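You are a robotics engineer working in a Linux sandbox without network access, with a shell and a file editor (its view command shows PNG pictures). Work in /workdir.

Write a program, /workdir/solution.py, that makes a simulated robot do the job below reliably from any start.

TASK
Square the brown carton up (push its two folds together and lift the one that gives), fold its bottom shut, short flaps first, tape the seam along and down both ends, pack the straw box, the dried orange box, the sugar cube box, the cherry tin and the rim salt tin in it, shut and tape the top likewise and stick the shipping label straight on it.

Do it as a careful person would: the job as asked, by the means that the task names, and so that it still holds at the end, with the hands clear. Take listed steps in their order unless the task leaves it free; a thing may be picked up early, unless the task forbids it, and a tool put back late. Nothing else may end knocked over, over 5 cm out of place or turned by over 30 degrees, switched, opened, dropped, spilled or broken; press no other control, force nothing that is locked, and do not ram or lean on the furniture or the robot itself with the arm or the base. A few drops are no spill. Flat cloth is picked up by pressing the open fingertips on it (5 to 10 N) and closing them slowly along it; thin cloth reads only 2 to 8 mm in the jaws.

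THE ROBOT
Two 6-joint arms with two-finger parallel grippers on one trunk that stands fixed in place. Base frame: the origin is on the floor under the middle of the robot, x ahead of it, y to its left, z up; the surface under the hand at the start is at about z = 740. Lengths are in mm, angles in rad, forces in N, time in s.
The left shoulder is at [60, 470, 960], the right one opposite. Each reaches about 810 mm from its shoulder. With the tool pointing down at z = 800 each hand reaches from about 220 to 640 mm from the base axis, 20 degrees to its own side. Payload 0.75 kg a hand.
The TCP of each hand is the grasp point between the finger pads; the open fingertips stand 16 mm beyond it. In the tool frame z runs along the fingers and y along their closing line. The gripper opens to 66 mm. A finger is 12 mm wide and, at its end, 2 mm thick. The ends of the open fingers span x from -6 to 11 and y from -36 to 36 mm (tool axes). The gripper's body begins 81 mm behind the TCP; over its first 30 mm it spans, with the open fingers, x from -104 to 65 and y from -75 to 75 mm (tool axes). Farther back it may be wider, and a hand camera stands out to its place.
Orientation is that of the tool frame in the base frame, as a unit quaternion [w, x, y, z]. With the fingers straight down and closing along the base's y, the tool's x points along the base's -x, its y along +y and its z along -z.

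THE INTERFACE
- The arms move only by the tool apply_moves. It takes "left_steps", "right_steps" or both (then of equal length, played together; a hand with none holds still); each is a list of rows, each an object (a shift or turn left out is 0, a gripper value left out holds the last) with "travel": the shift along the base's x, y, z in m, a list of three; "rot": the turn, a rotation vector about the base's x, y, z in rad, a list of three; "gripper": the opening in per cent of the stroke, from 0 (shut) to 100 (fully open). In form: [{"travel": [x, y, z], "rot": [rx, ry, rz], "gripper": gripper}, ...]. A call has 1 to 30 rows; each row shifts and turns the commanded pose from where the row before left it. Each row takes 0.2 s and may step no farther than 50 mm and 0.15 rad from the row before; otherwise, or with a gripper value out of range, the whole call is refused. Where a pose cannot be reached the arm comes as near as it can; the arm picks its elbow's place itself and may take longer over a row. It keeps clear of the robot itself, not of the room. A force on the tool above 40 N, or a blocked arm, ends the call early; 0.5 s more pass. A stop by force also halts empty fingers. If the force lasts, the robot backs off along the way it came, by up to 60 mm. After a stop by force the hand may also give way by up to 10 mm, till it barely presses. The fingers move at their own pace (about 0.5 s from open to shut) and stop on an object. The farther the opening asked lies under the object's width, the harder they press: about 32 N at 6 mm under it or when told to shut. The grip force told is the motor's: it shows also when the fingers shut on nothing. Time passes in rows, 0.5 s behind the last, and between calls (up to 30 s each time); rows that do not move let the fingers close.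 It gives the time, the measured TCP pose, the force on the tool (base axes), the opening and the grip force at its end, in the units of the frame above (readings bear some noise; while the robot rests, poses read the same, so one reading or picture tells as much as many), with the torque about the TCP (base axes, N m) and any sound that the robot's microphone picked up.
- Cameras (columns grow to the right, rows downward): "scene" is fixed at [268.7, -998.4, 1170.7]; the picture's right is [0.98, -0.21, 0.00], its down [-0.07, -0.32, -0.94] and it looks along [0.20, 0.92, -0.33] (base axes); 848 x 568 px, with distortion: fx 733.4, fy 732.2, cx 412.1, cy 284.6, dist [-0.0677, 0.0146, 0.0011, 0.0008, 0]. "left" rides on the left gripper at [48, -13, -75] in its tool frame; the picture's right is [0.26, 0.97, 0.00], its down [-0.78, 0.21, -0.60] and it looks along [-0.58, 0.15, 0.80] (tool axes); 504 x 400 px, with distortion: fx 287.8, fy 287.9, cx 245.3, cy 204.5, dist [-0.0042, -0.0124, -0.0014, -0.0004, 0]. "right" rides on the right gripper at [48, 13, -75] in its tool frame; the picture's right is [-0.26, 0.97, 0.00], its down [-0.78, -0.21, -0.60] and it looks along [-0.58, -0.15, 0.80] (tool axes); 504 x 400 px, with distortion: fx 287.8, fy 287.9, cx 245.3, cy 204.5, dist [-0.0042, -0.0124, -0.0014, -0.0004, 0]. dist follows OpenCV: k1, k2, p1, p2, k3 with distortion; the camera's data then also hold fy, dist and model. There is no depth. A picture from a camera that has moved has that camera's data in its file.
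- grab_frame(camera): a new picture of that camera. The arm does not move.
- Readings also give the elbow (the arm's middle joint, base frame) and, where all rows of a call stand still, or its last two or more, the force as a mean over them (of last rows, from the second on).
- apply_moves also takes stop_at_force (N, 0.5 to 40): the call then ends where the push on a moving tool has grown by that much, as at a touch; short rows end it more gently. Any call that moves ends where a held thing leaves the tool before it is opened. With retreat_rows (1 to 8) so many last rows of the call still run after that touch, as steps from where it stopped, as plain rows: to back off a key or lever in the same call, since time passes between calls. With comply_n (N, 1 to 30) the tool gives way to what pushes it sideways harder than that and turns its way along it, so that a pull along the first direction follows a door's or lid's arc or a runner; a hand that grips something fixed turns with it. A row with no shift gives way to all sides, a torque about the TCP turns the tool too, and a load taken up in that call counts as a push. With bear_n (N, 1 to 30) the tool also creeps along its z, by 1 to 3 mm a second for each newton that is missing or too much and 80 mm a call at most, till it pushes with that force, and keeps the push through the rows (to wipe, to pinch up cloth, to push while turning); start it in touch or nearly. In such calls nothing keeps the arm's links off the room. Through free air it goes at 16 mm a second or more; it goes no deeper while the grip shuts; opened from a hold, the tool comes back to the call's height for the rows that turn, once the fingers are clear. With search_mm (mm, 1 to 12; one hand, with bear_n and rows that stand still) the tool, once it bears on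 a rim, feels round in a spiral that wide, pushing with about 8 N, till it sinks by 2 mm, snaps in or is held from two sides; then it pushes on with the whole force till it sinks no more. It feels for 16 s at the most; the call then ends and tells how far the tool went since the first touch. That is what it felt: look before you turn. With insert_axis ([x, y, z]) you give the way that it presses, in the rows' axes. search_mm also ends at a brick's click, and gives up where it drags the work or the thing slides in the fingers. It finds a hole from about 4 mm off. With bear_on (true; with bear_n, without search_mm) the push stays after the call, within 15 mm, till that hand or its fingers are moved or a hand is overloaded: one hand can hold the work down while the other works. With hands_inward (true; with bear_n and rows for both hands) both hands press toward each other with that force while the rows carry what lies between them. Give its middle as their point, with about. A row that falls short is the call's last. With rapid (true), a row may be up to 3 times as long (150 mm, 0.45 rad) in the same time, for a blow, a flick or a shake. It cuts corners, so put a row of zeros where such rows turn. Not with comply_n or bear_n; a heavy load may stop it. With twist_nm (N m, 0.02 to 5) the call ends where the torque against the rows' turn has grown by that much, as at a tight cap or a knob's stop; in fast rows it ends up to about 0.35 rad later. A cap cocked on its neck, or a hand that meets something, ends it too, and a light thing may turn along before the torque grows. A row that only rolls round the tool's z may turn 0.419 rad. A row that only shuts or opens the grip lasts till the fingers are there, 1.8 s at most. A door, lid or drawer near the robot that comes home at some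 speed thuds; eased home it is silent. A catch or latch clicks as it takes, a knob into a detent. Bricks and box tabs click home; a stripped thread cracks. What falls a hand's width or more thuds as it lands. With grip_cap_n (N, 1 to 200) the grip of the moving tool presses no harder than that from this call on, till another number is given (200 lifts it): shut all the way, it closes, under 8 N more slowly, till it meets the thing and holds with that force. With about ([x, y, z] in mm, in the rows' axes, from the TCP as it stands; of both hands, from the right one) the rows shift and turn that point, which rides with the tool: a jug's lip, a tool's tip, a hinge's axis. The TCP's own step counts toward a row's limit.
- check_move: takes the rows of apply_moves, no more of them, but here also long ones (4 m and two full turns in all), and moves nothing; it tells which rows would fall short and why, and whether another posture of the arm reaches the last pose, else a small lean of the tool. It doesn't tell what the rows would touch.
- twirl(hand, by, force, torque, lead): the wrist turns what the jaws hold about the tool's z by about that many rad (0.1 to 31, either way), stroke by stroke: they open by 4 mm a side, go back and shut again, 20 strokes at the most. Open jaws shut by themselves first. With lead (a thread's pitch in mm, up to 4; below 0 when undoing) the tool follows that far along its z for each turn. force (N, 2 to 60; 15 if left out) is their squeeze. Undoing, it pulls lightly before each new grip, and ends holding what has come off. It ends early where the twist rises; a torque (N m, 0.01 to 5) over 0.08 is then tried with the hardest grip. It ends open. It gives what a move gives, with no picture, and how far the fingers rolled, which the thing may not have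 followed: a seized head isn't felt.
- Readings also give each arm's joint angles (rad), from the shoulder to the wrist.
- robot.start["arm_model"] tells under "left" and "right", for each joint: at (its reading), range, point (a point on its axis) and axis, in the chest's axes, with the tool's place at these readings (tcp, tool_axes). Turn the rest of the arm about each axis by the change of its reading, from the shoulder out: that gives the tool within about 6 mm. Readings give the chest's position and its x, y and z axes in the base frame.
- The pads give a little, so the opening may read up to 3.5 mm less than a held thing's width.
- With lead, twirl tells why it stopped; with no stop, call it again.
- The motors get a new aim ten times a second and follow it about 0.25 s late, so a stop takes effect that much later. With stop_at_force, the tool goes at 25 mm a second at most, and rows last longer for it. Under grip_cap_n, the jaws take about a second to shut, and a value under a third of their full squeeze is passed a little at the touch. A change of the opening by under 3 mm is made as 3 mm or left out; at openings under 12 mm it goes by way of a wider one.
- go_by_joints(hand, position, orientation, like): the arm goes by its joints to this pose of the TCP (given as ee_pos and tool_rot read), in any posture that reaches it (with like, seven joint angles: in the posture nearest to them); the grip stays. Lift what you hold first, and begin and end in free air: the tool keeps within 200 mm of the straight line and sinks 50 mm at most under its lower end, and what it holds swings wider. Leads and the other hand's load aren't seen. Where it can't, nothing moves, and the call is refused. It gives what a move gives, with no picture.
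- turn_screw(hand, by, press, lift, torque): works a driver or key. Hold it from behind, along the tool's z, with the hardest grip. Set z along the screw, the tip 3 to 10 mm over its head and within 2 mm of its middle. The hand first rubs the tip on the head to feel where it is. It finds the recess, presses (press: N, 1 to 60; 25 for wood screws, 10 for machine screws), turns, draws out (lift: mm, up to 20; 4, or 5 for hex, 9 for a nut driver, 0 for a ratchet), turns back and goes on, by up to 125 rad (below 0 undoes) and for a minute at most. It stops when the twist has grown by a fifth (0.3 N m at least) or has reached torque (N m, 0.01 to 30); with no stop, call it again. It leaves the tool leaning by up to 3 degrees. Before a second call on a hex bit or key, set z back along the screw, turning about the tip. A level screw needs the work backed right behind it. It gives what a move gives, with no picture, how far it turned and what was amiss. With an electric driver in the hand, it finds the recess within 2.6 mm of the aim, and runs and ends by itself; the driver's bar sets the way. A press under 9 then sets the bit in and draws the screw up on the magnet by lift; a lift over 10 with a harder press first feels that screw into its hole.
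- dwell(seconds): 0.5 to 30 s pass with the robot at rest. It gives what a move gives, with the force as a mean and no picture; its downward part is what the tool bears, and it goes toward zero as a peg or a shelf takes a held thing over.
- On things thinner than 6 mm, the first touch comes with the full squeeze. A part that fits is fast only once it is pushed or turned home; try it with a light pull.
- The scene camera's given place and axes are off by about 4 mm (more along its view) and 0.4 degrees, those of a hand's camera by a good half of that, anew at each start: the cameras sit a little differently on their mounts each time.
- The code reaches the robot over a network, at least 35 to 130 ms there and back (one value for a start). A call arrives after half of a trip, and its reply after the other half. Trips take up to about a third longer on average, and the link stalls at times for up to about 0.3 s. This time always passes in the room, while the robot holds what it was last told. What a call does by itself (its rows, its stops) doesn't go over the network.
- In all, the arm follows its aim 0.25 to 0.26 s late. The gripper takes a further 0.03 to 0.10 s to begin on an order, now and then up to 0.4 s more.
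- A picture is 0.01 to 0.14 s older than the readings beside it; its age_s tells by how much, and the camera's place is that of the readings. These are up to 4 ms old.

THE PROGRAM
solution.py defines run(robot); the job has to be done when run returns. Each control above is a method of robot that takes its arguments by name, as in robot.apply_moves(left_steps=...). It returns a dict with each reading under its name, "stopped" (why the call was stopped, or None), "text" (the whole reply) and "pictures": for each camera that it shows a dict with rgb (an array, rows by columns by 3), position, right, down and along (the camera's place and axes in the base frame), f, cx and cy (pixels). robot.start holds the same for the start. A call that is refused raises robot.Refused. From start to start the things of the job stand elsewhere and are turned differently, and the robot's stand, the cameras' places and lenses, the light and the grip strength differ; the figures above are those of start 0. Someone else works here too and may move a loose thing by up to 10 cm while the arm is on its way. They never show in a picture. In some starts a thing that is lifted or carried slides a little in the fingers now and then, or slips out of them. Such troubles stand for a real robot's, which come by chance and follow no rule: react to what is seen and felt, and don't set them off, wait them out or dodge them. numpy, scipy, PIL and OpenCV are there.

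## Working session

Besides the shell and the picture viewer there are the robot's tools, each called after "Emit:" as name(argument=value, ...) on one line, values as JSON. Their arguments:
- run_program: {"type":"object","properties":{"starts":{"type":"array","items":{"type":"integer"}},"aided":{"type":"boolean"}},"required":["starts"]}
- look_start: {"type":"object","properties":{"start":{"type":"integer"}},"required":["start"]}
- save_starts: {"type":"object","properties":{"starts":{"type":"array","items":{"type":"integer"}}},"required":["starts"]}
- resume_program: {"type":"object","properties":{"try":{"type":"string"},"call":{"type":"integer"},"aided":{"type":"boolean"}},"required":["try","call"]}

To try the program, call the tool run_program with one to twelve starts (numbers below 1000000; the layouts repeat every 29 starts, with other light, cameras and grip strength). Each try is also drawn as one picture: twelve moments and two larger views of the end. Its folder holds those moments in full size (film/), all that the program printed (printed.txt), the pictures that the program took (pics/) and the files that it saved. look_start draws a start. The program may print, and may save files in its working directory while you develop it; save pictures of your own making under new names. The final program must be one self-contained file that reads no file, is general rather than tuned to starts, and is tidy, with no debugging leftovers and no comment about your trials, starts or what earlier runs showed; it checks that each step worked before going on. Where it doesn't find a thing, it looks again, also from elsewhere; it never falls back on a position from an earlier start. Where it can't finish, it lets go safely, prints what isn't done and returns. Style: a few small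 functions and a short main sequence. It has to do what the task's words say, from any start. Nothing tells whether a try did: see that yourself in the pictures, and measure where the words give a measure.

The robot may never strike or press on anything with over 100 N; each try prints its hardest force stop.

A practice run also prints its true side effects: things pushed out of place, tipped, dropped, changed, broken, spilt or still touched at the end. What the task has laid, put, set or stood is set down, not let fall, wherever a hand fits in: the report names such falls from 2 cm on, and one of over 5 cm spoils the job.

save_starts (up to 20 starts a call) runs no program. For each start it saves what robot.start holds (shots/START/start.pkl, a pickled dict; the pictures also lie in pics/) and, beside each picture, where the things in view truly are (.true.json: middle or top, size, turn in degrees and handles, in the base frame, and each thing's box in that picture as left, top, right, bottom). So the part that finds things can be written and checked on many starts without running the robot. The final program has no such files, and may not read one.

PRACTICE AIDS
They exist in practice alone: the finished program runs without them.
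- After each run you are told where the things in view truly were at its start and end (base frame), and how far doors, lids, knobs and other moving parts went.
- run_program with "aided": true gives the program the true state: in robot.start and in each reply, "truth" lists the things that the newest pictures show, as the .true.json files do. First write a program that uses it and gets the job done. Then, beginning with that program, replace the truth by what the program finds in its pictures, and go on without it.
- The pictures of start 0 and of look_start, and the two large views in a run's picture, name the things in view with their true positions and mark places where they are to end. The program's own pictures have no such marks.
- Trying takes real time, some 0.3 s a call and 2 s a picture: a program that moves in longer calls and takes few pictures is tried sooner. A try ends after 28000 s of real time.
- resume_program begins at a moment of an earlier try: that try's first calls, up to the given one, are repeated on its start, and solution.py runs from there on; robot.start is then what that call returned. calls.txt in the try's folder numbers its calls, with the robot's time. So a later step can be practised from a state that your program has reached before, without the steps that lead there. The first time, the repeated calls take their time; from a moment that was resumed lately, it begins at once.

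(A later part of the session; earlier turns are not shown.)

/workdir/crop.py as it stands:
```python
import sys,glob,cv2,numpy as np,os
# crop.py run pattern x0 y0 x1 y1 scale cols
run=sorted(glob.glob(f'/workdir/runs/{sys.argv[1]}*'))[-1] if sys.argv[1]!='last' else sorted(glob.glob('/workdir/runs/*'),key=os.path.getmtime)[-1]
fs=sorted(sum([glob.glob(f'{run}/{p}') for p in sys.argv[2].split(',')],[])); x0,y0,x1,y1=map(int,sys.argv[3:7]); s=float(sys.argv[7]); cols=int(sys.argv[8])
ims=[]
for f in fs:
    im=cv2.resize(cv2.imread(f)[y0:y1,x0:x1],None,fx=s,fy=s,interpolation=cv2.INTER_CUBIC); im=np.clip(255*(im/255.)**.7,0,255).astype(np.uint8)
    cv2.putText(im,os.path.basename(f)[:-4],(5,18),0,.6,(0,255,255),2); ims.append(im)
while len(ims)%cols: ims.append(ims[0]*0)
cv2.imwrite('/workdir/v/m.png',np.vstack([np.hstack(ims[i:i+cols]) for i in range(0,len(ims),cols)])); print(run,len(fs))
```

```bash
cd /workdir && cat steps.py
```

```text
from core import *


# ---------------------------------------------------------------- squaring the carton and standing it up

def pusher(contact, push, lean, up=Z):
    """The fingers side by side, their tips at contact, leaning from -up towards push."""
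    axes = axes_from(push * sin(lean) - up * cos(lean), x=push * cos(lean) + up * sin(lean))
    return pose(contact, axes) @ pose((-np.interp(lean, (80, 100), (8.6, -1.2)), 0, -16))


def level(degrees):
    return vec(cos(degrees), sin(degrees), 0)


def bearing(v):
    return np.degrees(np.arctan2(v[1], v[0]))


def at_left_fold(arm, fold, square, press, lift=0, lean=24):
    """The shut fingers against the left fold, or so much higher on the wall."""
    contact = apply(fold, (0, -press, lift + np.interp(square, (25, 45), (6, 9))))
    push = min(bearing(-fold[:3, 1]), bearing(contact - arm.shoulder) - 30)
    return pusher(contact, level(push), lean + np.interp(square, (60, 85), (0, 5)))


def at_right_fold(fold, square, press, hover=10):
    """One finger behind the right fold; the other is higher, and comes over the carton as that opens."""
    tilt, swivel = np.interp(square, (25, 45, 85, 120), (20, 30, 30, 22)), np.interp(square, (45, 85), (-90, -35))
    below = STROKE * sin(tilt) - BOARD - hover
    corner = vec(0, -LENGTH - WIDTH * cos(square) - BOARD * sin(square), BOARD + WIDTH * sin(square))
    tip = corner + vec(0, press + below * min(cos(square) / sin(square), np.interp(square, (45, 65), (-0.2, 0.2))), -below)
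    axes = turn(Z, swivel) @ turn(X, tilt) @ turn(Y, np.interp(square, (85, 120), (5, -20))) @ turn(X, 180)
    return fold @ pose(tip, axes) @ pose((1.2, -STROKE / 2, -16))


def both(rig, pairs, **options):
    return rig.move(dict(zip(rig.arms, zip(*pairs))), **options)


def stretch(arm, tool):
    return np.linalg.norm(apply(tool, -Z * HAND) - arm.shoulder)


def square_up(rig, flat):
    """Push the folds together, lifting the right one, and go so far past square that it springs back to it."""
    left, right = rig.arms

    def fold(square, slide):
        return flat @ pose(Y * ((LENGTH + WIDTH) / 2 - slide * np.interp(cos(square), (cos(85), cos(35)), (1, 0))))

    def hands(square, press):
        return at_left_fold(left, fold(square, slide), square, press), at_right_fold(fold(square, slide), square, press)

    slide = min(range(40, 171, 10), key=lambda by: max(stretch(left, at_left_fold(left, fold(85, by), 85, 0)),
                                                       stretch(right, at_right_fold(fold(85, by), 135, 0))))
    start, end, wide = fold(2, 0), fold(85, slide), hands(2, -7)
    inside = at_left_fold(left, start, 2, 15, 12), shifted(wide[1], Z * 15)
    rig.swing({arm: arm.solve(shifted(tool, Z * 120), arm.q) for arm, tool in zip(rig.arms, inside)}, {left: 0})
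    both(rig, [inside])
    rig.go(left, at_left_fold(left, start, 2, -16, 12), at_left_fold(left, start, 2, -8, 9), speed=40)
    rig.settle(left, right)
    both(rig, [wide], speed=50)
    both(rig, [hands(*stage) for stage in ((2, 8), (6, 25), (10, 25))], speed=25); rig.angles('10')
    both(rig, [hands(square, 25) for square in (15, 20, 25)], speed=40); rig.angles('25')
    both(rig, [hands(a, np.interp(a, (25, 45), (25, 3))) for a in range(30, 86, 5)], speed=70); rig.angles('85')
    rig.go(right, at_right_fold(end, 85, 2, -7), speed=40); rig.angles('held'); rig.show('', right)
    rig.go(left, at_left_fold(left, end, 85, -7, 4), at_left_fold(left, end, 85, 0, 45, 44), speed=60); rig.angles('left up')
    both(rig, [(at_left_fold(left, end, a, 50 * cos(a) - 2, 45, 44), at_right_fold(end, a, 3, -7))
               for a in range(90, 106, 5)], speed=50); rig.angles('105'); rig.show()
    rig.go(left, shifted(left.goal, flat[:3, 1] * 130 + Z * 100)); rig.angles('left off')
    for r in ((110,115,120),(125,130,135)):
        rig.go(right, *(at_right_fold(end, a, 0, -7) for a in r), speed=70); rig.angles(str(r[-1])); rig.show('', right)
    rig.call('dwell', seconds=10)
    rig.go(right, *(at_right_fold(end, a, -2, -3) for a in range(130, 89, -5)), speed=70); rig.angles('90')
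    rig.go(right, at_right_fold(end, 90, -10, 60), speed=40); rig.angles('free')
    return end @ pose((0, -LENGTH / 2, BOARD + WIDTH / 2), LYING)


def on_wall(carton, normal, up, lean, gap=0, at=(0, 0, 0)):
    """The open fingertips on the wall with this outward normal, the hand leaning towards up (carton's axes)."""
    reach = abs(normal @ vec(LENGTH, WIDTH, 0)) / 2 + BOARD + gap
    return carton @ pusher(normal * reach + at, -normal, lean, up)


def turn_over(rig, start, end, normal, at, via=()):
    """Press the carton between both hands, which hold only when nearly level, and set it down as end."""
    up = unit(between(start, via[0], 1)[2, :3] if via else start[2, :3] + end[2, :3])

    def hands(carton, gap=0):
        return [on_wall(carton, normal * arm.side, up, 77, gap, at) for arm in rig.arms]

    def squeeze(carton, force):
        return {arm: carton[:3, :3] @ normal * -arm.side * force for arm in rig.arms}

    def raised(carton):
        return shifted(carton, Z * (TABLE + 180 - carton[2, 3]))

    wide = hands(start, 25)
    rig.swing({arm: arm.solve(shifted(tool, Z * 150), arm.q) for arm, tool in zip(rig.arms, wide)},
              {arm: STROKE for arm in rig.arms}); rig.angles('above')
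    both(rig, [wide, hands(start, 10)])
    rig.settle(*rig.arms); rig.angles('near')
    both(rig, [hands(start)], speed=30)
    rig.bear(squeeze(start, 13)); rig.angles('grip'); rig.show()
    both(rig, [hands(raised(start))], speed=80); rig.angles('lifted')
    for a, b in zip((start, *via), (*via, end)):
        both(rig, [hands(between(raised(a), raised(b), t)) for t in np.linspace(0, 1, 10)[1:]], loads=squeeze(b, 13))
        rig.angles('turned'); rig.show()
    both(rig, [hands(shifted(end, -Z * 2))], speed=50); rig.angles('down'); rig.show()
    rig.bear(squeeze(end, 0))
    both(rig, [hands(end, 25), [shifted(tool, Z * 170) for tool in hands(end, 40)]]); rig.angles('free')


def standing(x, y, heading, height):
    """The carton's middle, x towards its left end and z up."""
    return on_table(x, y, heading + 90, height)


ON_FLAPS, ON_BOTTOM = HINGE_HEIGHTS[0] + FLAP, HINGE_HEIGHTS[0] + BOARD / 2


def ease(arm, poses, branch=1):
    """How far (rad, or dm of reach) the arm stays from its limits on the way through these poses."""
    margin, last = 1, None
    for tool in poses:
        found = [q for q in arm.solutions(tool, 0) if q[4] * branch > 0]
        if not found or last is not None and np.abs(found[0] - last).max() > 2:
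            return -1
        last = found[0]
        margin = min(margin, (605 - stretch(arm, tool)) / 100, abs(last[4]) - 0.1,
                     *(last - arm.offset - LOW), *(HIGH - last + arm.offset))
    return margin


def easiest(arm, ways, enough=0.3, branch=1):
    """The first of these lists of poses that the arm follows with ease, or else the easiest."""
    return max(ways, key=lambda poses: min(enough, ease(arm, poses, branch)))


def higher(arm, tool, height):
    """So much higher, and nearer to the shoulder where the arm would not reach."""
    out = apply(tool, -Z * HAND) + Z * height - arm.shoulder
    excess = np.linalg.norm(out[:2]) - np.sqrt(max(598 ** 2 - out[2] ** 2, 0))
    return shifted(tool, Z * height - unit(out * (1, 1, 0)) * max(excess, 0))


def above(rig, tools, height=120, grips=None):
    rig.swing({arm: arm.solve(higher(arm, tool, height), parked(arm)) for arm, tool in tools.items()}, grips)


def hinge_of(carton, normal):
    """The middle of the upper hinge of the wall with this outward normal (carton's axes)."""
    return apply(carton, normal * (abs(normal @ vec(LENGTH, WIDTH, 0)) + BOARD) / 2 + Z * HINGE_HEIGHTS[int(abs(normal[0]))])


def on_flap(carton, normal, angle, axes, radius=62, gap=0):
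    """The shut fingertips on the outer face of a flap that is folded in by this angle."""
    outward = carton[:3, :3] @ normal
    face = outward * cos(angle) + Z * sin(angle)
    contact = hinge_of(carton, normal) + (Z * cos(angle) - outward * sin(angle)) * radius + face * (BOARD / 2 + gap)
    return pose(contact, axes) @ pose((-3.7 + 4.9 * np.clip(4 * face @ axes[:, 0], -1, 1), 0, -16))


def folding(arm, carton, normal, angles, leans=(20, 10)):
    """The poses by which a hand comes to a flap and folds it in through these angles."""
    inward = carton[:3, :3] @ -normal
    aside = np.cross(Z, inward)
    aside = aside * np.sign(aside @ (carton[:3, 3] - arm.shoulder))

    def way(lean, along, roll):
        axes = axes_from(inward * sin(lean) + aside * sin(along) - Z * cos(lean) * cos(along), x=inward * roll)
        start = on_flap(carton, normal, angles[0], axes, gap=22)
        return [shifted(start, Z * 50), start] + [on_flap(carton, normal, a, axes) for a in angles]

    return easiest(arm, [way(lean, along, roll) for along in (0, 15, 30, 42) for lean in leans for roll in (1, -1)])


def fold_together(rig, ways):
    """Opposed pushes, so that the carton doesn't slide."""
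    above(rig, {arm: way[0] for arm, way in ways.items()}, 0, {arm: 0 for arm in rig.arms}); rig.angles('above')
    rig.move({arm: way[1:2] for arm, way in ways.items()})
    rig.settle(*rig.arms); rig.angles('near')
    rig.move({arm: way[2:6] for arm, way in ways.items()}, speed=70); rig.angles('fold')
    rig.move({arm: way[6:10] for arm, way in ways.items()}, speed=70); rig.angles('fold')
    rig.move({arm: way[10:] for arm, way in ways.items()}, speed=70); rig.angles('fold')


def fold_short_flaps(rig, carton, angle):
    """Fold them so far in that they stay nearly shut."""
    ways = {arm: folding(arm, carton, X * arm.side, np.linspace(0, angle, 15)) for arm in rig.arms}
    fold_together(rig, ways)
    rig.call("dwell", seconds=5)
    rig.move({arm: [way[-4], way[-6], higher(arm, way[-6], 130)] for arm, way in ways.items()}); rig.angles('off')


def wedge(arm, carton):
    """The poses by which the open fingers go between the short flaps, and so hold both down."""
    along, across = carton[:3, 0], carton[:3, 1]

    def way(lean):
        axes = axes_from(-across * sin(20) - along * sin(lean) - Z * cos(20) * cos(lean), x=across)
        tips = carton[:3, 3] - across * 17 - along * 0.6 * lean + Z * (HINGE_HEIGHTS[1] - 19 - 0.2 * lean)
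        tool = pose(tips, axes) @ pose((-3.7, 0, -16))
        return [shifted(tool, Z * 60) @ pose(-Z * 60), shifted(tool, Z * 50), tool]

    return easiest(arm, [way(lean) for lean in (0, 15, 28)])


def dragging(arm, carton, along):
    """The poses by which level fingers, lying on a long flap's edge, draw it shut in steps of 5 degrees."""
    inward = carton[:3, 1] * arm.side

    def way(askew):
        def on_edge(angle):
            edge = hinge_of(carton, Y * -arm.side) + carton[:3, 0] * along + (Z * cos(angle) + inward * sin(angle)) * FLAP
            axes = pusher(edge, turn(Z, askew) @ inward, np.interp(angle, (10, 45, 90), (82, 73, 63)))[:3, :3]
            return pose(edge + Z * BOARD / 2 * sin(angle), axes) @ pose((8, 0, 8))

        shutting = [on_edge(angle) for angle in range(0, 91, 5)]
        return [shifted(shutting[0], Z * 50), shifted(shutting[0], Z * 12), *shutting]

    return easiest(arm, [way(askew) for askew in (20, 35, 50)])


def fold_long_flaps(rig, carton):
    """Shut one over the short flaps, then the other. The left hand stays on the seam."""
    left, right = rig.arms
    hold, first, second = wedge(right, carton), dragging(left, carton, 90), dragging(right, carton, -40)
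    above(rig, {right: hold[0], left: first[0]}, 0, {right: STROKE, left: 0}); rig.angles('above')
    rig.move({right: hold[1:2], left: first[1:2]})
    rig.settle(left, right)
    rig.go(right, hold[2], speed=60); rig.angles('wedged')
    press(rig, left, first[2], 9)
    rig.go(left, *first[3:10], speed=50); rig.angles('drag'); rig.show('', left)
    rig.go(right, hold[1], hold[0])
    rig.go(left, *first[10:], speed=50); rig.angles('first shut'); rig.show('', left)
    helping = pose(apply(carton, (-30, -18, ON_BOTTOM)), hold[2][:3, :3]) @ pose((-8.6, 0, -16))
    rig.go(right, shifted(helping, Z * 12), grip=20)
    press(rig, right, helping, 7); rig.angles('helping'); rig.show()
    aside = shifted(first[-1], carton[:3, 1] * -42)
    lift(rig, left)
    rig.go(left, shifted(aside, Z * 14))
    press(rig, left, aside, 7); rig.angles('aside'); rig.show('', left)
    lift(rig, right, 130)
    above(rig, {right: second[0]}, 0, {right: 0})
    rig.go(right, second[1])
    press(rig, right, second[2], 9)
    rig.go(right, *second[3:10], speed=50); rig.angles('drag'); rig.show('', right); rig.snap()
    rig.go(right, *second[10:], speed=50); rig.angles('second shut'); rig.show('', right)
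    lift(rig, left); rig.angles('left off')
    rig.go(left, shifted(holding_seam(carton, 50), Z * 14))
    press(rig, left, holding_seam(carton, 50), 12); rig.angles('clamped'); rig.show('', left); rig.snap()
    lift(rig, right, 120)
    rig.angles('off'); rig.show('', left)


def holding_seam(carton, along):
    """The left hand lying low, its fingertips over the seam."""
    return pusher(apply(carton, (along, 10, ON_BOTTOM + 4)), turn(Z, 30) @ carton[:3, 1], 66)


def press(rig, arm, tool, force):
    """From just above, come down on something and push on it."""
    rig.settle(arm, within=2)
    rig.go(arm, tool, speed=25)
    rig.bear({arm: -Z * force}, 3)


def lift(rig, arm, height=14):
    rig.bear({arm: 0 * Z}, 2)
    rig.go(arm, higher(arm, arm.goal, min(height, 40)), higher(arm, arm.goal, height))


def swivel(rig, start, end):
    """Pinch a standing flap and slide the carton round by it."""
    def way(arm, along, lean, roll):
        axes = turn(Y, lean) @ turn(Z, roll) @ DOWN
        grip = inverse(start) @ pose(hinge_of(start, Y * -arm.side), start[:3, :3]) @ pose((along, 0, FLAP - 35), axes)
        held = [between(start, end, t) @ grip for t in np.linspace(0, 1, 7)]
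        return [shifted(held[0], Z * 70), *held, shifted(held[-1], Z * 70)]

    options = [(arm, easiest(arm, [way(arm, along, lean, roll) for lean in (0, 20, -20, 35, -35)
                                   for along in (0, 45, -45, 90, -90) for roll in (0, 180)])) for arm in rig.arms]
    arm, poses = max(options, key=lambda option: ease(*option))
    above(rig, {arm: poses[0]}, 0, {arm: 40})
    rig.go(arm, poses[1])
    rig.settle(arm)
    rig.grip(arm, 0); rig.angles('pinched'); rig.show('', arm)
    rig.go(arm, *poses[2:-1], speed=90)
    rig.settle(arm); rig.angles('swivelled')
    rig.grip(arm, 40)
    rig.go(arm, poses[-1]); rig.angles('let go')


# ---------------------------------------------------------------- the tape gun

ROLLER, NOSE, HANDLE = vec(142, -50, 0), vec(153, -50, -27), vec(-44, -17, -12)      # x to its nose, z up as it lies
HANG, GUN_WEIGHT = 40, 4


def gun_grip(pitch):
    """The hand on the gun's handle, leaning towards the handle's end."""
    return pose(HANDLE, turn(Y, -pitch) @ turn(X, 180)) @ pose(-Z * 10)


def tipping(arm, gun):
    """The gun is too heavy to be held level. So the hand lets it swivel on its nose, then stands it steeper."""
    def way(askew):
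        lying = gun @ pose(HANDLE, turn(Z, askew)) @ pose(-HANDLE)
        swivelling = [lying @ pose(NOSE, turn(Y, a)) @ pose(-NOSE) @ gun_grip(12 + a) for a in np.linspace(0, HANG - 12, 5)]
        steeper = [lying @ pose(NOSE - X * 2.5 * a, turn(Y, HANG - 12 + a)) @ pose(-NOSE) @ gun_grip(HANG) for a in (9, 18, 26)]
        return [shifted(swivelling[0], Z * 45), *swivelling, *steeper, shifted(steeper[-1], Z * 60)]

    return easiest(arm, [way(askew) for askew in (0, 4, -4, 8, -8, 12, -12, 15, -15)], 0.17)


def turning_round(arm, tool):
    """The poses that take the gun, as it was picked up, high over the table and round until it hangs."""
    spin = np.sign(arm.solve(tool, parked(arm))[5])
    start = bearing(tool[:3, 1]) + 90
    return [shifted(tool, Z * 45)] + [
        pose((400, -420, 1080), turn(Z, start + (57 + 180 * spin - start) * t) @ turn(Y, 52 + 38 * t) @ gun_grip(HANG)[:3, :3])
        for t in np.linspace(0.1, 1, 10)]


def take_gun(rig, gun):
    arm = rig.right
    way = tipping(arm, gun)
    way += turning_round(arm, way[-1])
    above(rig, {arm: way[0]}, 100, {arm: 46})
    rig.go(arm, way[0])
    rig.settle(arm)
    rig.go(arm, way[1], speed=50)
    rig.settle(arm)
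    rig.grip(arm, 0, grip_cap_n=13); rig.gun('gripped')
    rig.go(arm, *way[2:6], speed=60, loads={arm: Z * GUN_WEIGHT / 2})
    rig.grip(arm, 0, grip_cap_n=200); rig.gun('tight')
    rig.go(arm, *way[6:10], speed=80, loads={arm: Z * GUN_WEIGHT}); rig.gun('lifted')
    rig.go(arm, *way[10:]); rig.gun('hanging')
    return way


def put_gun_back(rig, way):
    arm = rig.right
    rig.go(arm, *way[:8:-1]); rig.gun('back')
    rig.go(arm, *(shifted(tool, Z * 18) for tool in way[8:5:-1]), way[5], speed=80); rig.gun('nose down')
    rig.grip(arm, 0, grip_cap_n=13)
    rig.go(arm, *way[4:1:-1], shifted(way[1], Z * 2), speed=50, loads={arm: 0 * Z}); rig.gun('lying')
    rig.grip(arm, 46, grip_cap_n=200)
    rig.go(arm, way[0], higher(arm, way[0], 100)); rig.gun('let go')


END = LENGTH / 2 + BOARD + 12      # the roller's middle when it is on an end wall


def taping(carton, grip, along, down, lean):
    """The hand that has the roller so far along the seam and down from the top, and the handle leaning ahead."""
    axes = turn(Y, lean) @ np.column_stack([-Z, -X, Y])
    return carton @ pose((along, 0, ON_BOTTOM - down), axes) @ pose(-ROLLER) @ grip


def tape_seam(rig, carton, grip):
    """Up the right end, along the seam and down the left end, where the blade cuts the tape."""
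    left, right = rig.arms
    ahead = carton[:3, 0]

    def roll(stages, push=0 * Z, speed=50):
        rig.go(right, *(taping(carton, grip, *stage) for stage in stages), speed=speed, loads={right: push + Z * GUN_WEIGHT})
        rig.tp(carton, stages[-1])

    hanging, clear = right.goal, min(55, carton[2, 3] + ON_BOTTOM - TABLE - 135)
    rig.go(right, shifted(taping(carton, grip, -END - 25, clear, 14), carton[:3, 1] * 140))
    roll([(-END - 22, clear, 14), (-END - 16, 55, 10)], speed=120)
    rig.settle(right)
    roll([(-END, 55, 10)], speed=30)
    roll([(-END, 55, 10)] * 4, ahead * 11)
    roll([(-END, 8, 12)], ahead * 11)
    roll([(-END, -12, 14), (-END + 12, -18, 15), (-108, -15, 16)])
    roll([(-108, -12, 16)] * 3, -Z * 8)
    roll([(-60, -12, 20)], -Z * 8)
    lift(rig, left)
    aside = shifted(holding_seam(carton, 20), carton[:3, 1] * -65)
    rig.go(left, shifted(aside, Z * 14))
    press(rig, left, aside, 12)
    roll([(0, -12, 28), (110, -12, 52)], -Z * 8, 60)
    roll([(END - 8, -15, 54), (END + 2, -6, 55), (END + 1, 16, 55)])
    roll([(END, 16, 55)] * 4, -ahead * 11)
    roll([(END, 68, 55)], -ahead * 11)
    roll([(END, 68, 45), (END + 2, 68, 36)], -ahead * 11)
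    roll([(END + 22, 68, 42), (END + 20, -35, 38)], speed=100)
    rig.go(right, shifted(hanging, Z * (right.goal[2, 3] + 45 - hanging[2, 3])))
```

```bash
cd /workdir && cat solution.py dev.py gun.py && python crop.py 080 'p_*left.png' 60 0 400 300 2.5 1; ls runs/080_start0
```

```text
import sys; sys.path.insert(0,'/workdir')
from gun import *
def run(robot):
    g=DevRig.resume(robot,'066_start0','long'); L,R=g.arms; C=standing(430,-51,57,ON_FLAPS-.8)
    g.show('',L); g.swing({R:parked(R)},{R:50}); g.show('',L); g.snap(); g.angles()
    way=take_gun(g,true_gun(g)); g.mem['way']=way; g.snap(R); g.show('',L); g.angles(); g.mark('gun')
    H,_=held(g)
    tape_seam(g,C,H); g.snap(R); g.mark('taped')
    put_gun_back(g,way); lift(g,L,100); c=apply(C,(124,0,20))
    g.swing({L:L.solve(viewpoint(L,c+C[:3,0]*130+Z*150+vec(40,60,0),c,-Z),parked(L))},{L:66}); g.snap(L); park(g,L,R); g.snap(); g.angles(); g.mark('done')
import pickle,sys,os
from core import *
np.set_printoptions(suppress=True,linewidth=200,precision=2)
class DevRig(Rig):
    n=0; verbose=True
    def __init__(s,robot):
        s.truth={}; s.mem={}; s.states={}; super().__init__(robot)
    def take(s,r):
        s.seen=[]
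        for t in r.get('truth') or []: s.truth[t['name']]=t; s.seen.append(t['name'])
        return super().take(r)
    def call(s,control,**k):
        r=super().call(control,**k); s.n+=1
        if control=='apply_moves':
            with open('load.pkl','ab') as f: pickle.dump([(a.name,a.q,a.true_joints(a.read),a.slack,s.force(a),np.array(r[a.name+'_wrist_torque'])) for a in s.arms],f)
        extra=[l for l in r['text'].split('\n') if not l.startswith(('stops so far','left_','right_','time_s','chest','left joints','right joints','pictures','truth'))]
        if extra and control!='grab_frame': print(f'  #{s.n} >>',extra)
        return r
    def show(s,tag='',*arms):
        for a in arms or s.arms:
            t,g=a.tool,a.goal
            print(f"#{s.n} {tag} {a.name[0]} p{np.round(t[:3,3]).astype(int)} e{np.round(t[:3,3]-g[:3,3],1)} er{np.round(np.degrees(rotvec(t[:3,:3]@g[:3,:3].T)),1)} F{np.round(s.force(a)).astype(int)} w{s.width(a)} q{np.round(a.read,1)}")
    def snap(s,cam='scene',tag=''):
        cam=getattr(cam,'name',cam)
        r=s.call('grab_frame',camera=cam); p=r['pictures'][cam]; name=f'p_{s.n:03d}{tag}_{cam}'
        cv2.imwrite(name+'.png',p['rgb'][:,:,::-1])
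        pickle.dump(dict(pic=p,truth=r.get('truth'),r={k:v for k,v in s.reply.items() if k not in('pictures','truth')},arms=s.arms,tones=s.tones),open(name+'.pkl','wb'))
        return p
    def look(s,arm=None,tag=''):
        name=arm.name if arm else 'scene'
        view=View(s.snap(name,tag),arm); s.tones.setdefault(name,view.balance(s.tones.get(name))); return view
    def angles(s,tag=''):
        import io,contextlib
        b=io.StringIO()
        with contextlib.redirect_stdout(b): s._angles('')
        l=b.getvalue().split(' ',1)[1].strip(); print(f'#{s.n} {tag}',l if l!=getattr(s,'_last','') else '='); s._last=l
    def _angles(s,tag=''):
        t=s.truth; c=t.get('brown carton',{}); i=t.get('brown carton inside',{})
        short=lambda k:''.join(w[0] if w not in('back','bottom') else {'back':'k','bottom':'B'}[w] for w in k.split()[2:]).replace('tf','T').replace('Bf','B')
        print(f'#{s.n} {tag}','front' ,c.get('centre') if 'brown carton' in s.seen else None,c.get('yaw'),c.get('tilt'),'in',i.get('top'),i.get('yaw'),' '.join(f"{short(k)}={t[k]['now']:.{1 if 'wall' in k else 0}f}" for k in sorted(s.seen) if 'now' in t[k] and 'carton' in k and abs(t[k]['now'])>.9 and 'back wall' not in k))
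    def mark(s,name):
        d={k:v for k,v in s.__dict__.items() if k not in('robot','reply','states')}
        s.states[name]=pickle.dumps(d); pickle.dump(s.states,open('marks.pkl','wb')); print(f'== mark {name} at call {s.n}')
    @classmethod
    def resume(cls,robot,run,name):
        s=cls.__new__(cls); s.states=pickle.load(open(f'/workdir/runs/{run}/marks.pkl','rb'))
        s.__dict__.update(pickle.loads(s.states[name])); s.robot=robot
        for a in s.arms: a.adrift=getattr(a,'adrift',False); a.load=getattr(a,'load',np.zeros(3))
        s.take(robot.start); pickle.dump(s.states,open('marks.pkl','wb')); return s
DOWN=turn(Y,180)
def cal0(rig):
    rig.left.offset=np.radians([0.53,-0.1,0.1,-0.14,-2.0,0.3]); rig.left.mount=vec(3.8,1.4,-3.6,*np.radians([.19,-.43,0]))
    rig.right.offset=np.radians([1.48,0.0,-0.02,-3.08,-1.0,1.97]); rig.right.mount=vec(-1.9,-.2,2.5,*np.radians([-.25,-.15,0]))
    for a in rig.arms: rig.resync(a)
def viewpose(arm,eye,at,down):
    return pose(eye,axes_from(np.array(at,float)-eye,y=np.array(down,float)))@inverse(arm.camera)
def load(f):
    d=pickle.load(open(f,'rb')); cam=f.split('_')[-1][:-4]
    arm={'left':d['arms'][0],'right':d['arms'][1]}.get(cam); v=View(d['pic'],arm); v.d=d; v.balance(d.get('tones',{}).get(cam)); return v
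def ortho(v,frame,ur,vr,s=3,grid=20,gamma=.55):
    """picture of the xy plane of frame; x to the right, y up"""
    u=np.arange(ur[0],ur[1],1/s); w=np.arange(vr[1],vr[0],-1/s); U,V=np.meshgrid(u,w)
    uv=v.project(apply(frame,np.stack([U,V,0*U],-1))).astype(np.float32)
    im=cv2.remap(v.rgb[:,:,::-1],uv[...,0],uv[...,1],cv2.INTER_CUBIC); im=np.clip(255*(im/255.)**gamma,0,255).astype(np.uint8); o=im.copy()
    for a in range(int(np.ceil(ur[0]/grid))*grid,ur[1],grid):
        c=int((a-ur[0])*s); cv2.line(o,(c,0),(c,9999),(0,255,0),1); cv2.putText(im,str(a),(c+2,12),0,.4,(0,255,255),1)
    for a in range(int(np.ceil(vr[0]/grid))*grid,vr[1],grid):
        c=int((vr[1]-a)*s); cv2.line(o,(0,c),(9999,c),(0,255,0),1); cv2.putText(im,str(a),(2,c-2),0,.4,(0,255,255),1)
    return cv2.addWeighted(im,.75,o,.25,0)
from dev import *
from steps import *
ROLLER=vec(142,-50,0)
def gun_at(roller,s,psi):
    u=-Z*cos(psi)-s*sin(psi); w=np.cross(Z,s)
    return pose(roller,axes_from(w,x=u))@pose(-ROLLER)
def gs(g,tag=''):
    t=g.truth['red tape gun']; R=g.right
    print(g.n,tag,'gun',t['centre'],t['yaw'],t['tilt'],'in hand',np.round(apply(inverse(R.tool),np.array([t['centre'],t['handles'][0]])+(4,-2,0))).tolist() if 'red tape gun' in g.seen else None,{k:g.truth[k] for k in g.seen if 'tape' in k and 'gun' not in k})
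def held(g):
    T=g.truth['red tape gun']; p=apply(inverse(g.right.tool),np.array([T['centre'],T['handles'][0]])+(4,-2,0)); d=p[0]-p[1]
    beta=np.degrees(np.arctan2(d[2],d[0])); w=unit(np.cross(d,-Y)); u=turn(w,-np.degrees(np.arctan2(17,93.5)))@unit(d)
    return inverse(pose(p[0],np.column_stack([u,np.cross(w,u),w]))),beta
def dense(key,step=25):
    out=[key[0]]
    for a,b in zip(key,key[1:]):
        a,b=np.array(a,float),np.array(b,float); n=int(np.ceil(max(np.linalg.norm((b-a)[:2]),abs(b-a)[2]*3.3)/step))
        out+=[a+(b-a)*(i+1)/n for i in range(n)]
    return out
class Tp:
    def __init__(t,g,c,h):
        t.g,t.c,t.s=g,vec(*c),level(h+90); t.known=set(g.truth); t.H,_=held(g)
    def P(t,a,z,psi,x=0): return gun_at(t.c+t.s*a+Z*z+np.cross(Z,t.s)*x,t.s,psi)@t.H
    def rip(t): return 'heard: rip' in t.g.reply['text']
    def rep(t,tag,ang=True):
        g=t.g; R=g.right; h,b=held(g); r=apply(R.tool@inverse(h),ROLLER)-t.c; F=g.force(R); u=(R.tool@inverse(h))[:3,0]
        print(f'#{g.n} {tag} beta {b:.0f} roller along {r@t.s:.0f} across {r@np.cross(Z,t.s):.0f} z {r[2]:.0f} psi {np.degrees(np.arctan2(-u@t.s,-u[2])):.0f} F {F@t.s:.0f} {F[2]:.0f}',{k:g.truth[k] for k in g.seen if k not in t.known} or '',end=' ')
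        g.angles() if ang else print()
def _gun(g,tag=''):
    T=g.truth['red tape gun']; H,b=held(g); R=g.right
    print(f'#{g.n} {tag} gun',T['centre'],T['yaw'],T['tilt'],T['foot_top_z'][0],'grip at',np.round(H[:3,3],1),f'beta {b:.1f} w {g.width(R)} F',g.reply['right_gripper_force'],'e',np.round(R.tool[:3,3]-R.goal[:3,3]),np.round(R.read[3:],2),'' if 'red tape gun' in g.seen else 'STALE')
DevRig.gun=_gun
def true_gun(g):
    T=g.truth['red tape gun']; return pose(np.array(T['centre'])+(4,-2,0),turn(Z,T['yaw']))
def _tp(g,C,stage):
    R=g.right; h,b=held(g); G=inverse(C)@R.tool@inverse(h); r=apply(G,ROLLER); u=G[:3,0]; F=g.force(R)@C[:3,:3]
    e=(R.tool[:3,3]-R.goal[:3,3])@C[:3,:3]
    print(f'#{g.n} to {np.round(stage).astype(int)} beta {b:.0f} roller {r[0]:.0f} {ON_BOTTOM-r[2]:.0f} across {r[1]:.0f} psi {np.degrees(np.arctan2(-u[0],-u[2])):.0f} F {F[0]:.0f} {F[2]:.0f} e {np.round(e)}',end=' '); g.angles()
DevRig.tp=_tp
/workdir/runs/080_start0 1
calls.txt
film
film.png
load.pkl
marks.pkl
p_150_scene.pkl
p_150_scene.png
p_165_right.pkl
p_165_right.png
p_189_right.pkl
p_189_right.png
p_200_left.pkl
p_200_left.png
p_202_scene.pkl
p_202_scene.png
pics
printed.txt
solution.py
```

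View /workdir/v/m.png

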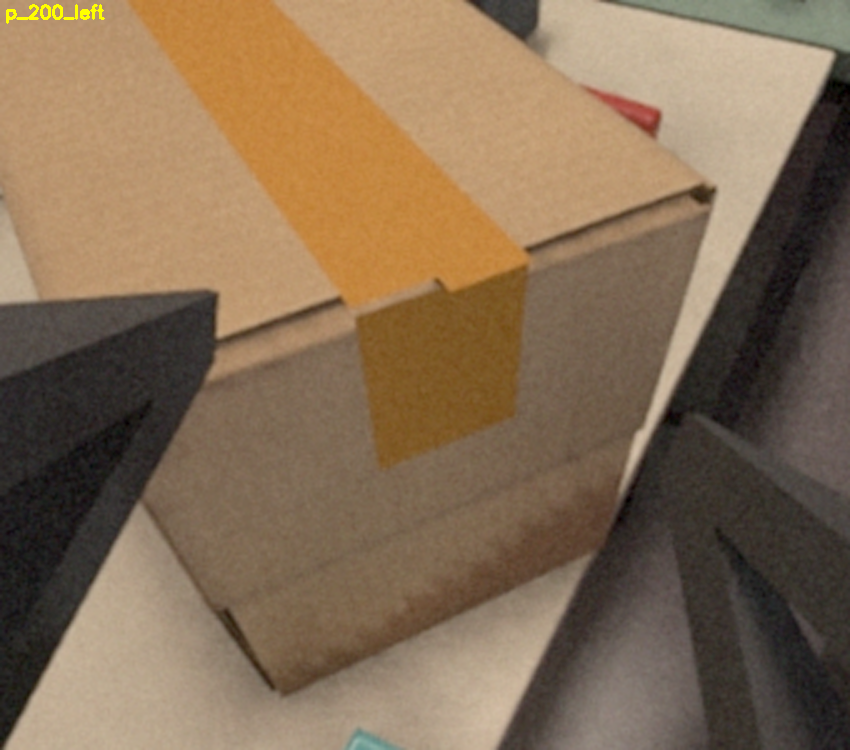

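```bash
cd /workdir && cat runs/080_start0/printed.txt | cut -c1-220; cat fake.py
```

```text
#148  l p[385 -18 938] e[-0.  -2.4  9.3] er[-1.6  0.1  0.8] F[ 3 -2 25] w0.0 q[0.7 0.5 1.7 1.7 0.8 1.1]
#149  l p[385 -18 937] e[-0.4 -2.   8.6] er[-1.5  0.2  0.8] F[ 2 -1 23] w0.0 q[0.7 0.5 1.7 1.7 0.8 1.1]
#150  front [376.0, -122.0, 876.0] -33.0 90 in [423.0, -48.0, 921.0] -33.0 kB=90 fB=90 fT=4 lB=90 lw=87.7 rB=90 rw=87.7
#159 gripped gun [515.0, -365.0, 769.0] 1.0 0 740.0 grip at [-44.4 -14.8  -1.4] beta 12.3 w 24.4 F 11.8 e [1. 3. 1.] [-0.13  0.51 -2.6 ] 
#161 tight gun [546.0, -376.0, 837.0] -5.0 28 735.0 grip at [-49.5 -15.8  -3.5] beta 39.5 w 22.6 F 30.6 e [-0.  1. -1.] [-0.06  0.81 -2.72] 
#162 lifted gun [530.0, -374.0, 940.0] -8.0 61 790.0 grip at [-49.4 -16.2  -3.4] beta 46.8 w 21.8 F 28.4 e [-1.  3.  1.] [ 0.14  1.76 -2.85] 
#164 hanging gun [411.0, -427.0, 1030.0] 55.0 97 874.0 grip at [-51.4 -15.8  -4.1] beta 47.2 w 21.8 F 28.4 e [ 0. -2.  1.] [ 0.94  1.27 -1.56] 
#165  l p[385 -18 937] e[-0.4 -2.   8.6] er[-1.5  0.2  0.8] F[ 1 -1 24] w0.0 q[0.7 0.5 1.7 1.7 0.8 1.1]
#165  front [376.0, -121.0, 876.0] -33.0 90 in [423.0, -48.0, 921.0] -33.0 kB=90 fB=90 fT=4 lB=90 lw=87.7 rB=90 rw=87.7
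== mark gun at call 165
#167 to [-152   55   10] beta 47 roller -150 51 across 2 psi 10 F 7 -10 e [2. 2. 4.] #167  =
#171 to [-136   55   10] beta 47 roller -136 56 across 2 psi 10 F -9 -1 e [-1. -0. -2.] #171  =
#172 to [-136   55   10] beta 47 roller -137 57 across 2 psi 13 F -10 -3 e [ 9. -3. -3.] #172  =
  #173 >> ['heard: rip']
#173 to [-136    8   12] beta 47 roller -136 6 across 0 psi 15 F -3 -11 e [10. -3.  1.] #173  =
#174 to [-108  -15   16] beta 47 roller -107 -14 across 1 psi 16 F -5 3 e [ 1. -0. -1.] #174  =
  #175 >> ['heard: rip']
#175 to [-108  -12   16] beta 47 roller -108 -11 across 4 psi 16 F -2 6 e [ 1.  2. -0.] #175  =
  #176 >> ['heard: rip']
#176 to [-60 -12  20] beta 47 roller -66 -11 across 5 psi 21 F -3 9 e [-1.  1. -2.] #176  =
  #182 >> ['heard: rip, rip, rip, rip, rip']
#182 to [110 -12  52] beta 47 roller 105 -10 across 6 psi 54 F -9 -3 e [ 1.  1. -7.] #182  front [377.0, -120.0, 876.0] -33.0 90 in [424.0, -47.0, 921.0] -33.0 kB=90 fB=90 fT=3 lB=90 lw=87.7 rB=90 rw=87.7
#183 to [137  16  55] beta 47 roller 141 18 across 2 psi 54 F 2 -1 e [3. 1. 1.] #183  =
  #184 >> ['heard: rip']
#184 to [136  16  55] beta 48 roller 135 26 across 0 psi 52 F 6 -5 e [-7. -1. -2.] #184  =
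  #185 >> ['heard: rip']
#185 to [136  68  55] beta 48 roller 135 71 across 1 psi 51 F 7 1 e [-9. -1.  6.] #185  =
#186 to [138  68  36] beta 46 roller 147 67 across -0 psi 31 F 15 1 e [-4. -0.  9.] #186  front [378.0, -119.0, 876.0] -33.0 90 in [424.0, -46.0, 921.0] -33.0 kB=90 fB=90 fT=2 lB=90 lw=87.7 rB=90 rw=87.7
#187 to [156 -35  38] beta 47 roller 169 -28 across 3 psi 33 F -9 -11 e [2. 2. 0.] #187  =
  #188 >> ['heard: snap']
== mark taped at call 189
#191 back gun [530.0, -374.0, 945.0] -9.0 62 796.0 grip at [-52.1 -16.2  -4.1] beta 49.2 w 21.8 F 28.8 e [-2.  3.  9.] [ 0.13  1.75 -2.87] 
#192 nose down gun [550.0, -371.0, 846.0] -7.0 34 736.0 grip at [-52.5 -15.8  -3.2] beta 47.4 w 21.8 F 29.1 e [ 4.  7. 15.] [-0.05  0.81 -2.74] 
#194 lying gun [521.0, -371.0, 769.0] -6.0 0 740.0 grip at [-49.2 -15.5   2.5] beta 12.8 w 22.6 F 12.3 e [1. 2. 3.] [-0.13  0.51 -2.62] 
#196 let go gun [521.0, -371.0, 769.0] -6.0 0 740.0 grip at [-50.8 -15.8 141.5] beta 12.2 w 45.5 F 0.0 e [-1.  1. -1.] [-0.05  0.92 -2.7 ] 
#202  front [378.0, -119.0, 876.0] -33.0 90 in [424.0, -46.0, 921.0] -33.0 fB=90 rB=90
== mark done at call 202
"""offline reach + collision check"""
from lay import *
def boxpts(lo,hi,n=(3,3,2)): return np.stack(np.meshgrid(*[np.linspace(a,b,k) for a,b,k in zip(lo,hi,n)],indexing='ij'),-1).reshape(-1,3)
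def handpts(w):
    P=[boxpts((-22,-75,-105),(22,75,-78),(2,7,2)),boxpts((45,-30,-97),(65,30,-75),(2,3,2)),boxpts((-103,-22,-135),(-60,22,-98),(3,3,3)),boxpts((-30,-30,-200),(30,30,-105),(2,2,4))]
    for s in(1,-1):
        for z,xs,t in((16,(-1.2,8.6),2),(-6,(-7,12.9),11.7),(-28,(-17,20),17),(-50,(-27,27),20),(-78,(-27,27),20)):
            P.append([(x,s*(w/2+y),z) for x in xs for y in(0,t)])
    return np.vstack(P)
def sd(P,M,size):
    q=np.abs(apply(inverse(M),P))-np.array(size)/2
    return np.linalg.norm(np.maximum(q,0),axis=-1)+np.minimum(q.max(-1),0)
def obstacles(i):
    t=truth(i); F=on_table(*flat(t)); O={}
    for k,v in t.items():
        if 'carton' in k or 'label' in k or 'gun' in k: continue
        O[k]=(pose(v['centre'],turn(Z,v['yaw'])),v['size'])
    l=t['shipping label']; M=pose(l['centre'],turn(Z,l['yaw']+90))
    O['label']=(M,(114,76,2)); O['feeder']=(M@pose((26,0,-38)),(106,100,74))
    G=F@pose((39,-313,29),turn(Z,5))
    if os.path.exists('/workdir/guns.pkl'):
        g=pickle.load(open('/workdir/guns.pkl','rb')).get(i)
        if g is not None: G=pose(g['centre'],turn(Z,g['yaw']))
    O['roll']=(G@pose((36.5,9.5,0)),(100,100,58)); O['handle']=(G@pose((-88,-17,0)),(130,20,36)); O['nose']=(G@pose((115,-35,0)),(80,56,58))
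    O['platform']=(pose((32,0,683)),(300,1600,300)); O['table']=(pose((600,0,690)),(700,2000,100))
    O['leaflet']=(F@pose((215+45,-50,120),turn(Y,22)),(4,330,260))
    return O,F,G
class Fake(Rig):
    def __init__(s,i):
        s.i=i; s.O,s.F,s.G=obstacles(i); s.left,s.right=s.arms=Arm('left',1),Arm('right',-1); s.mem={}; s.tag=''; s.near={}; s.skip=set(); s.worst={}; s.held={}
        for a in s.arms: a.q=a.read=parked(a); a.w=66
    def angles(s,tag=''): s.tag=tag or s.tag
    def show(s,*a): pass
    def snap(s,*a,**k): pass
    def mark(s,*a): pass
    def call(s,*a,**k): pass
    def settle(s,*a,**k): pass
    def jump(s,arm,q): arm.q=arm.read=q
    def width(s,arm): return arm.w
    def body(s,arm):
        T,pts,_=arm.chain(arm.q); sh,el,wr=pts[0],pts[2],pts[3]
        H=apply(T,handpts(arm.w)); A=np.vstack([np.linspace(wr,el,7),np.linspace(el,sh,6)[1:4]])
        if arm in s.held: H=np.vstack([H,apply(T,s.held[arm])])
        return np.vstack([H,A]),np.r_[np.zeros(len(H)),np.full(len(A),38)]
    def note(s,k,d):
        if d<s.near.get(k,(1e9,))[0]: s.near[k]=(d,s.tag)
    def play(s,tracks,grips=None,loads=None,**o):
        for a,w in (grips or {}).items(): a.w=w
        for i in range(max(map(len,tracks.values()))):
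            for a,tr in tracks.items():
                q=tr[min(i,len(tr)-1)]; s.note(a.name[0]+'-jointstep',15-np.abs(q-a.q).max()*30); a.q=a.read=q
                P,r=s.body(a)
                for k,(M,size) in s.O.items():
                    if k not in s.skip: s.note(a.name[0]+'-'+k,(sd(P,M,size)-r).min()+(10 if k=='table' else 0))
                s.note(a.name[0]+'-reach',605-np.linalg.norm(a.chain(q)[1][3]-a.shoulder))
                s.note(a.name[0]+'-range',np.degrees(min((q-LOW).min(),(HIGH-q).min())))
            (P,r),(Q,u)=s.body(s.left),s.body(s.right)
            s.note('arms',(np.linalg.norm(P[:,None]-Q,axis=2)-r[:,None]-u).min()-8)
        return True
def check(fn,layouts=range(29),lim=8,quiet=False):
    B={}
    for i in layouts:
        g=Fake(i)
        try: fn(g)
        except Failed as e: B.setdefault(f'FAIL@{g.tag}:{str(e)[:14]}',[]).append(str(i))
        for k,(d,t) in g.near.items():
            if d<lim: B.setdefault(f'{k}@{t}',[]).append(f'{i}:{d:.0f}')
    if not quiet:
        for k,v in B.items(): print('  ',k,' '.join(v[:12]),f'(+{len(v)-12})' if len(v)>12 else '')
    return B
```

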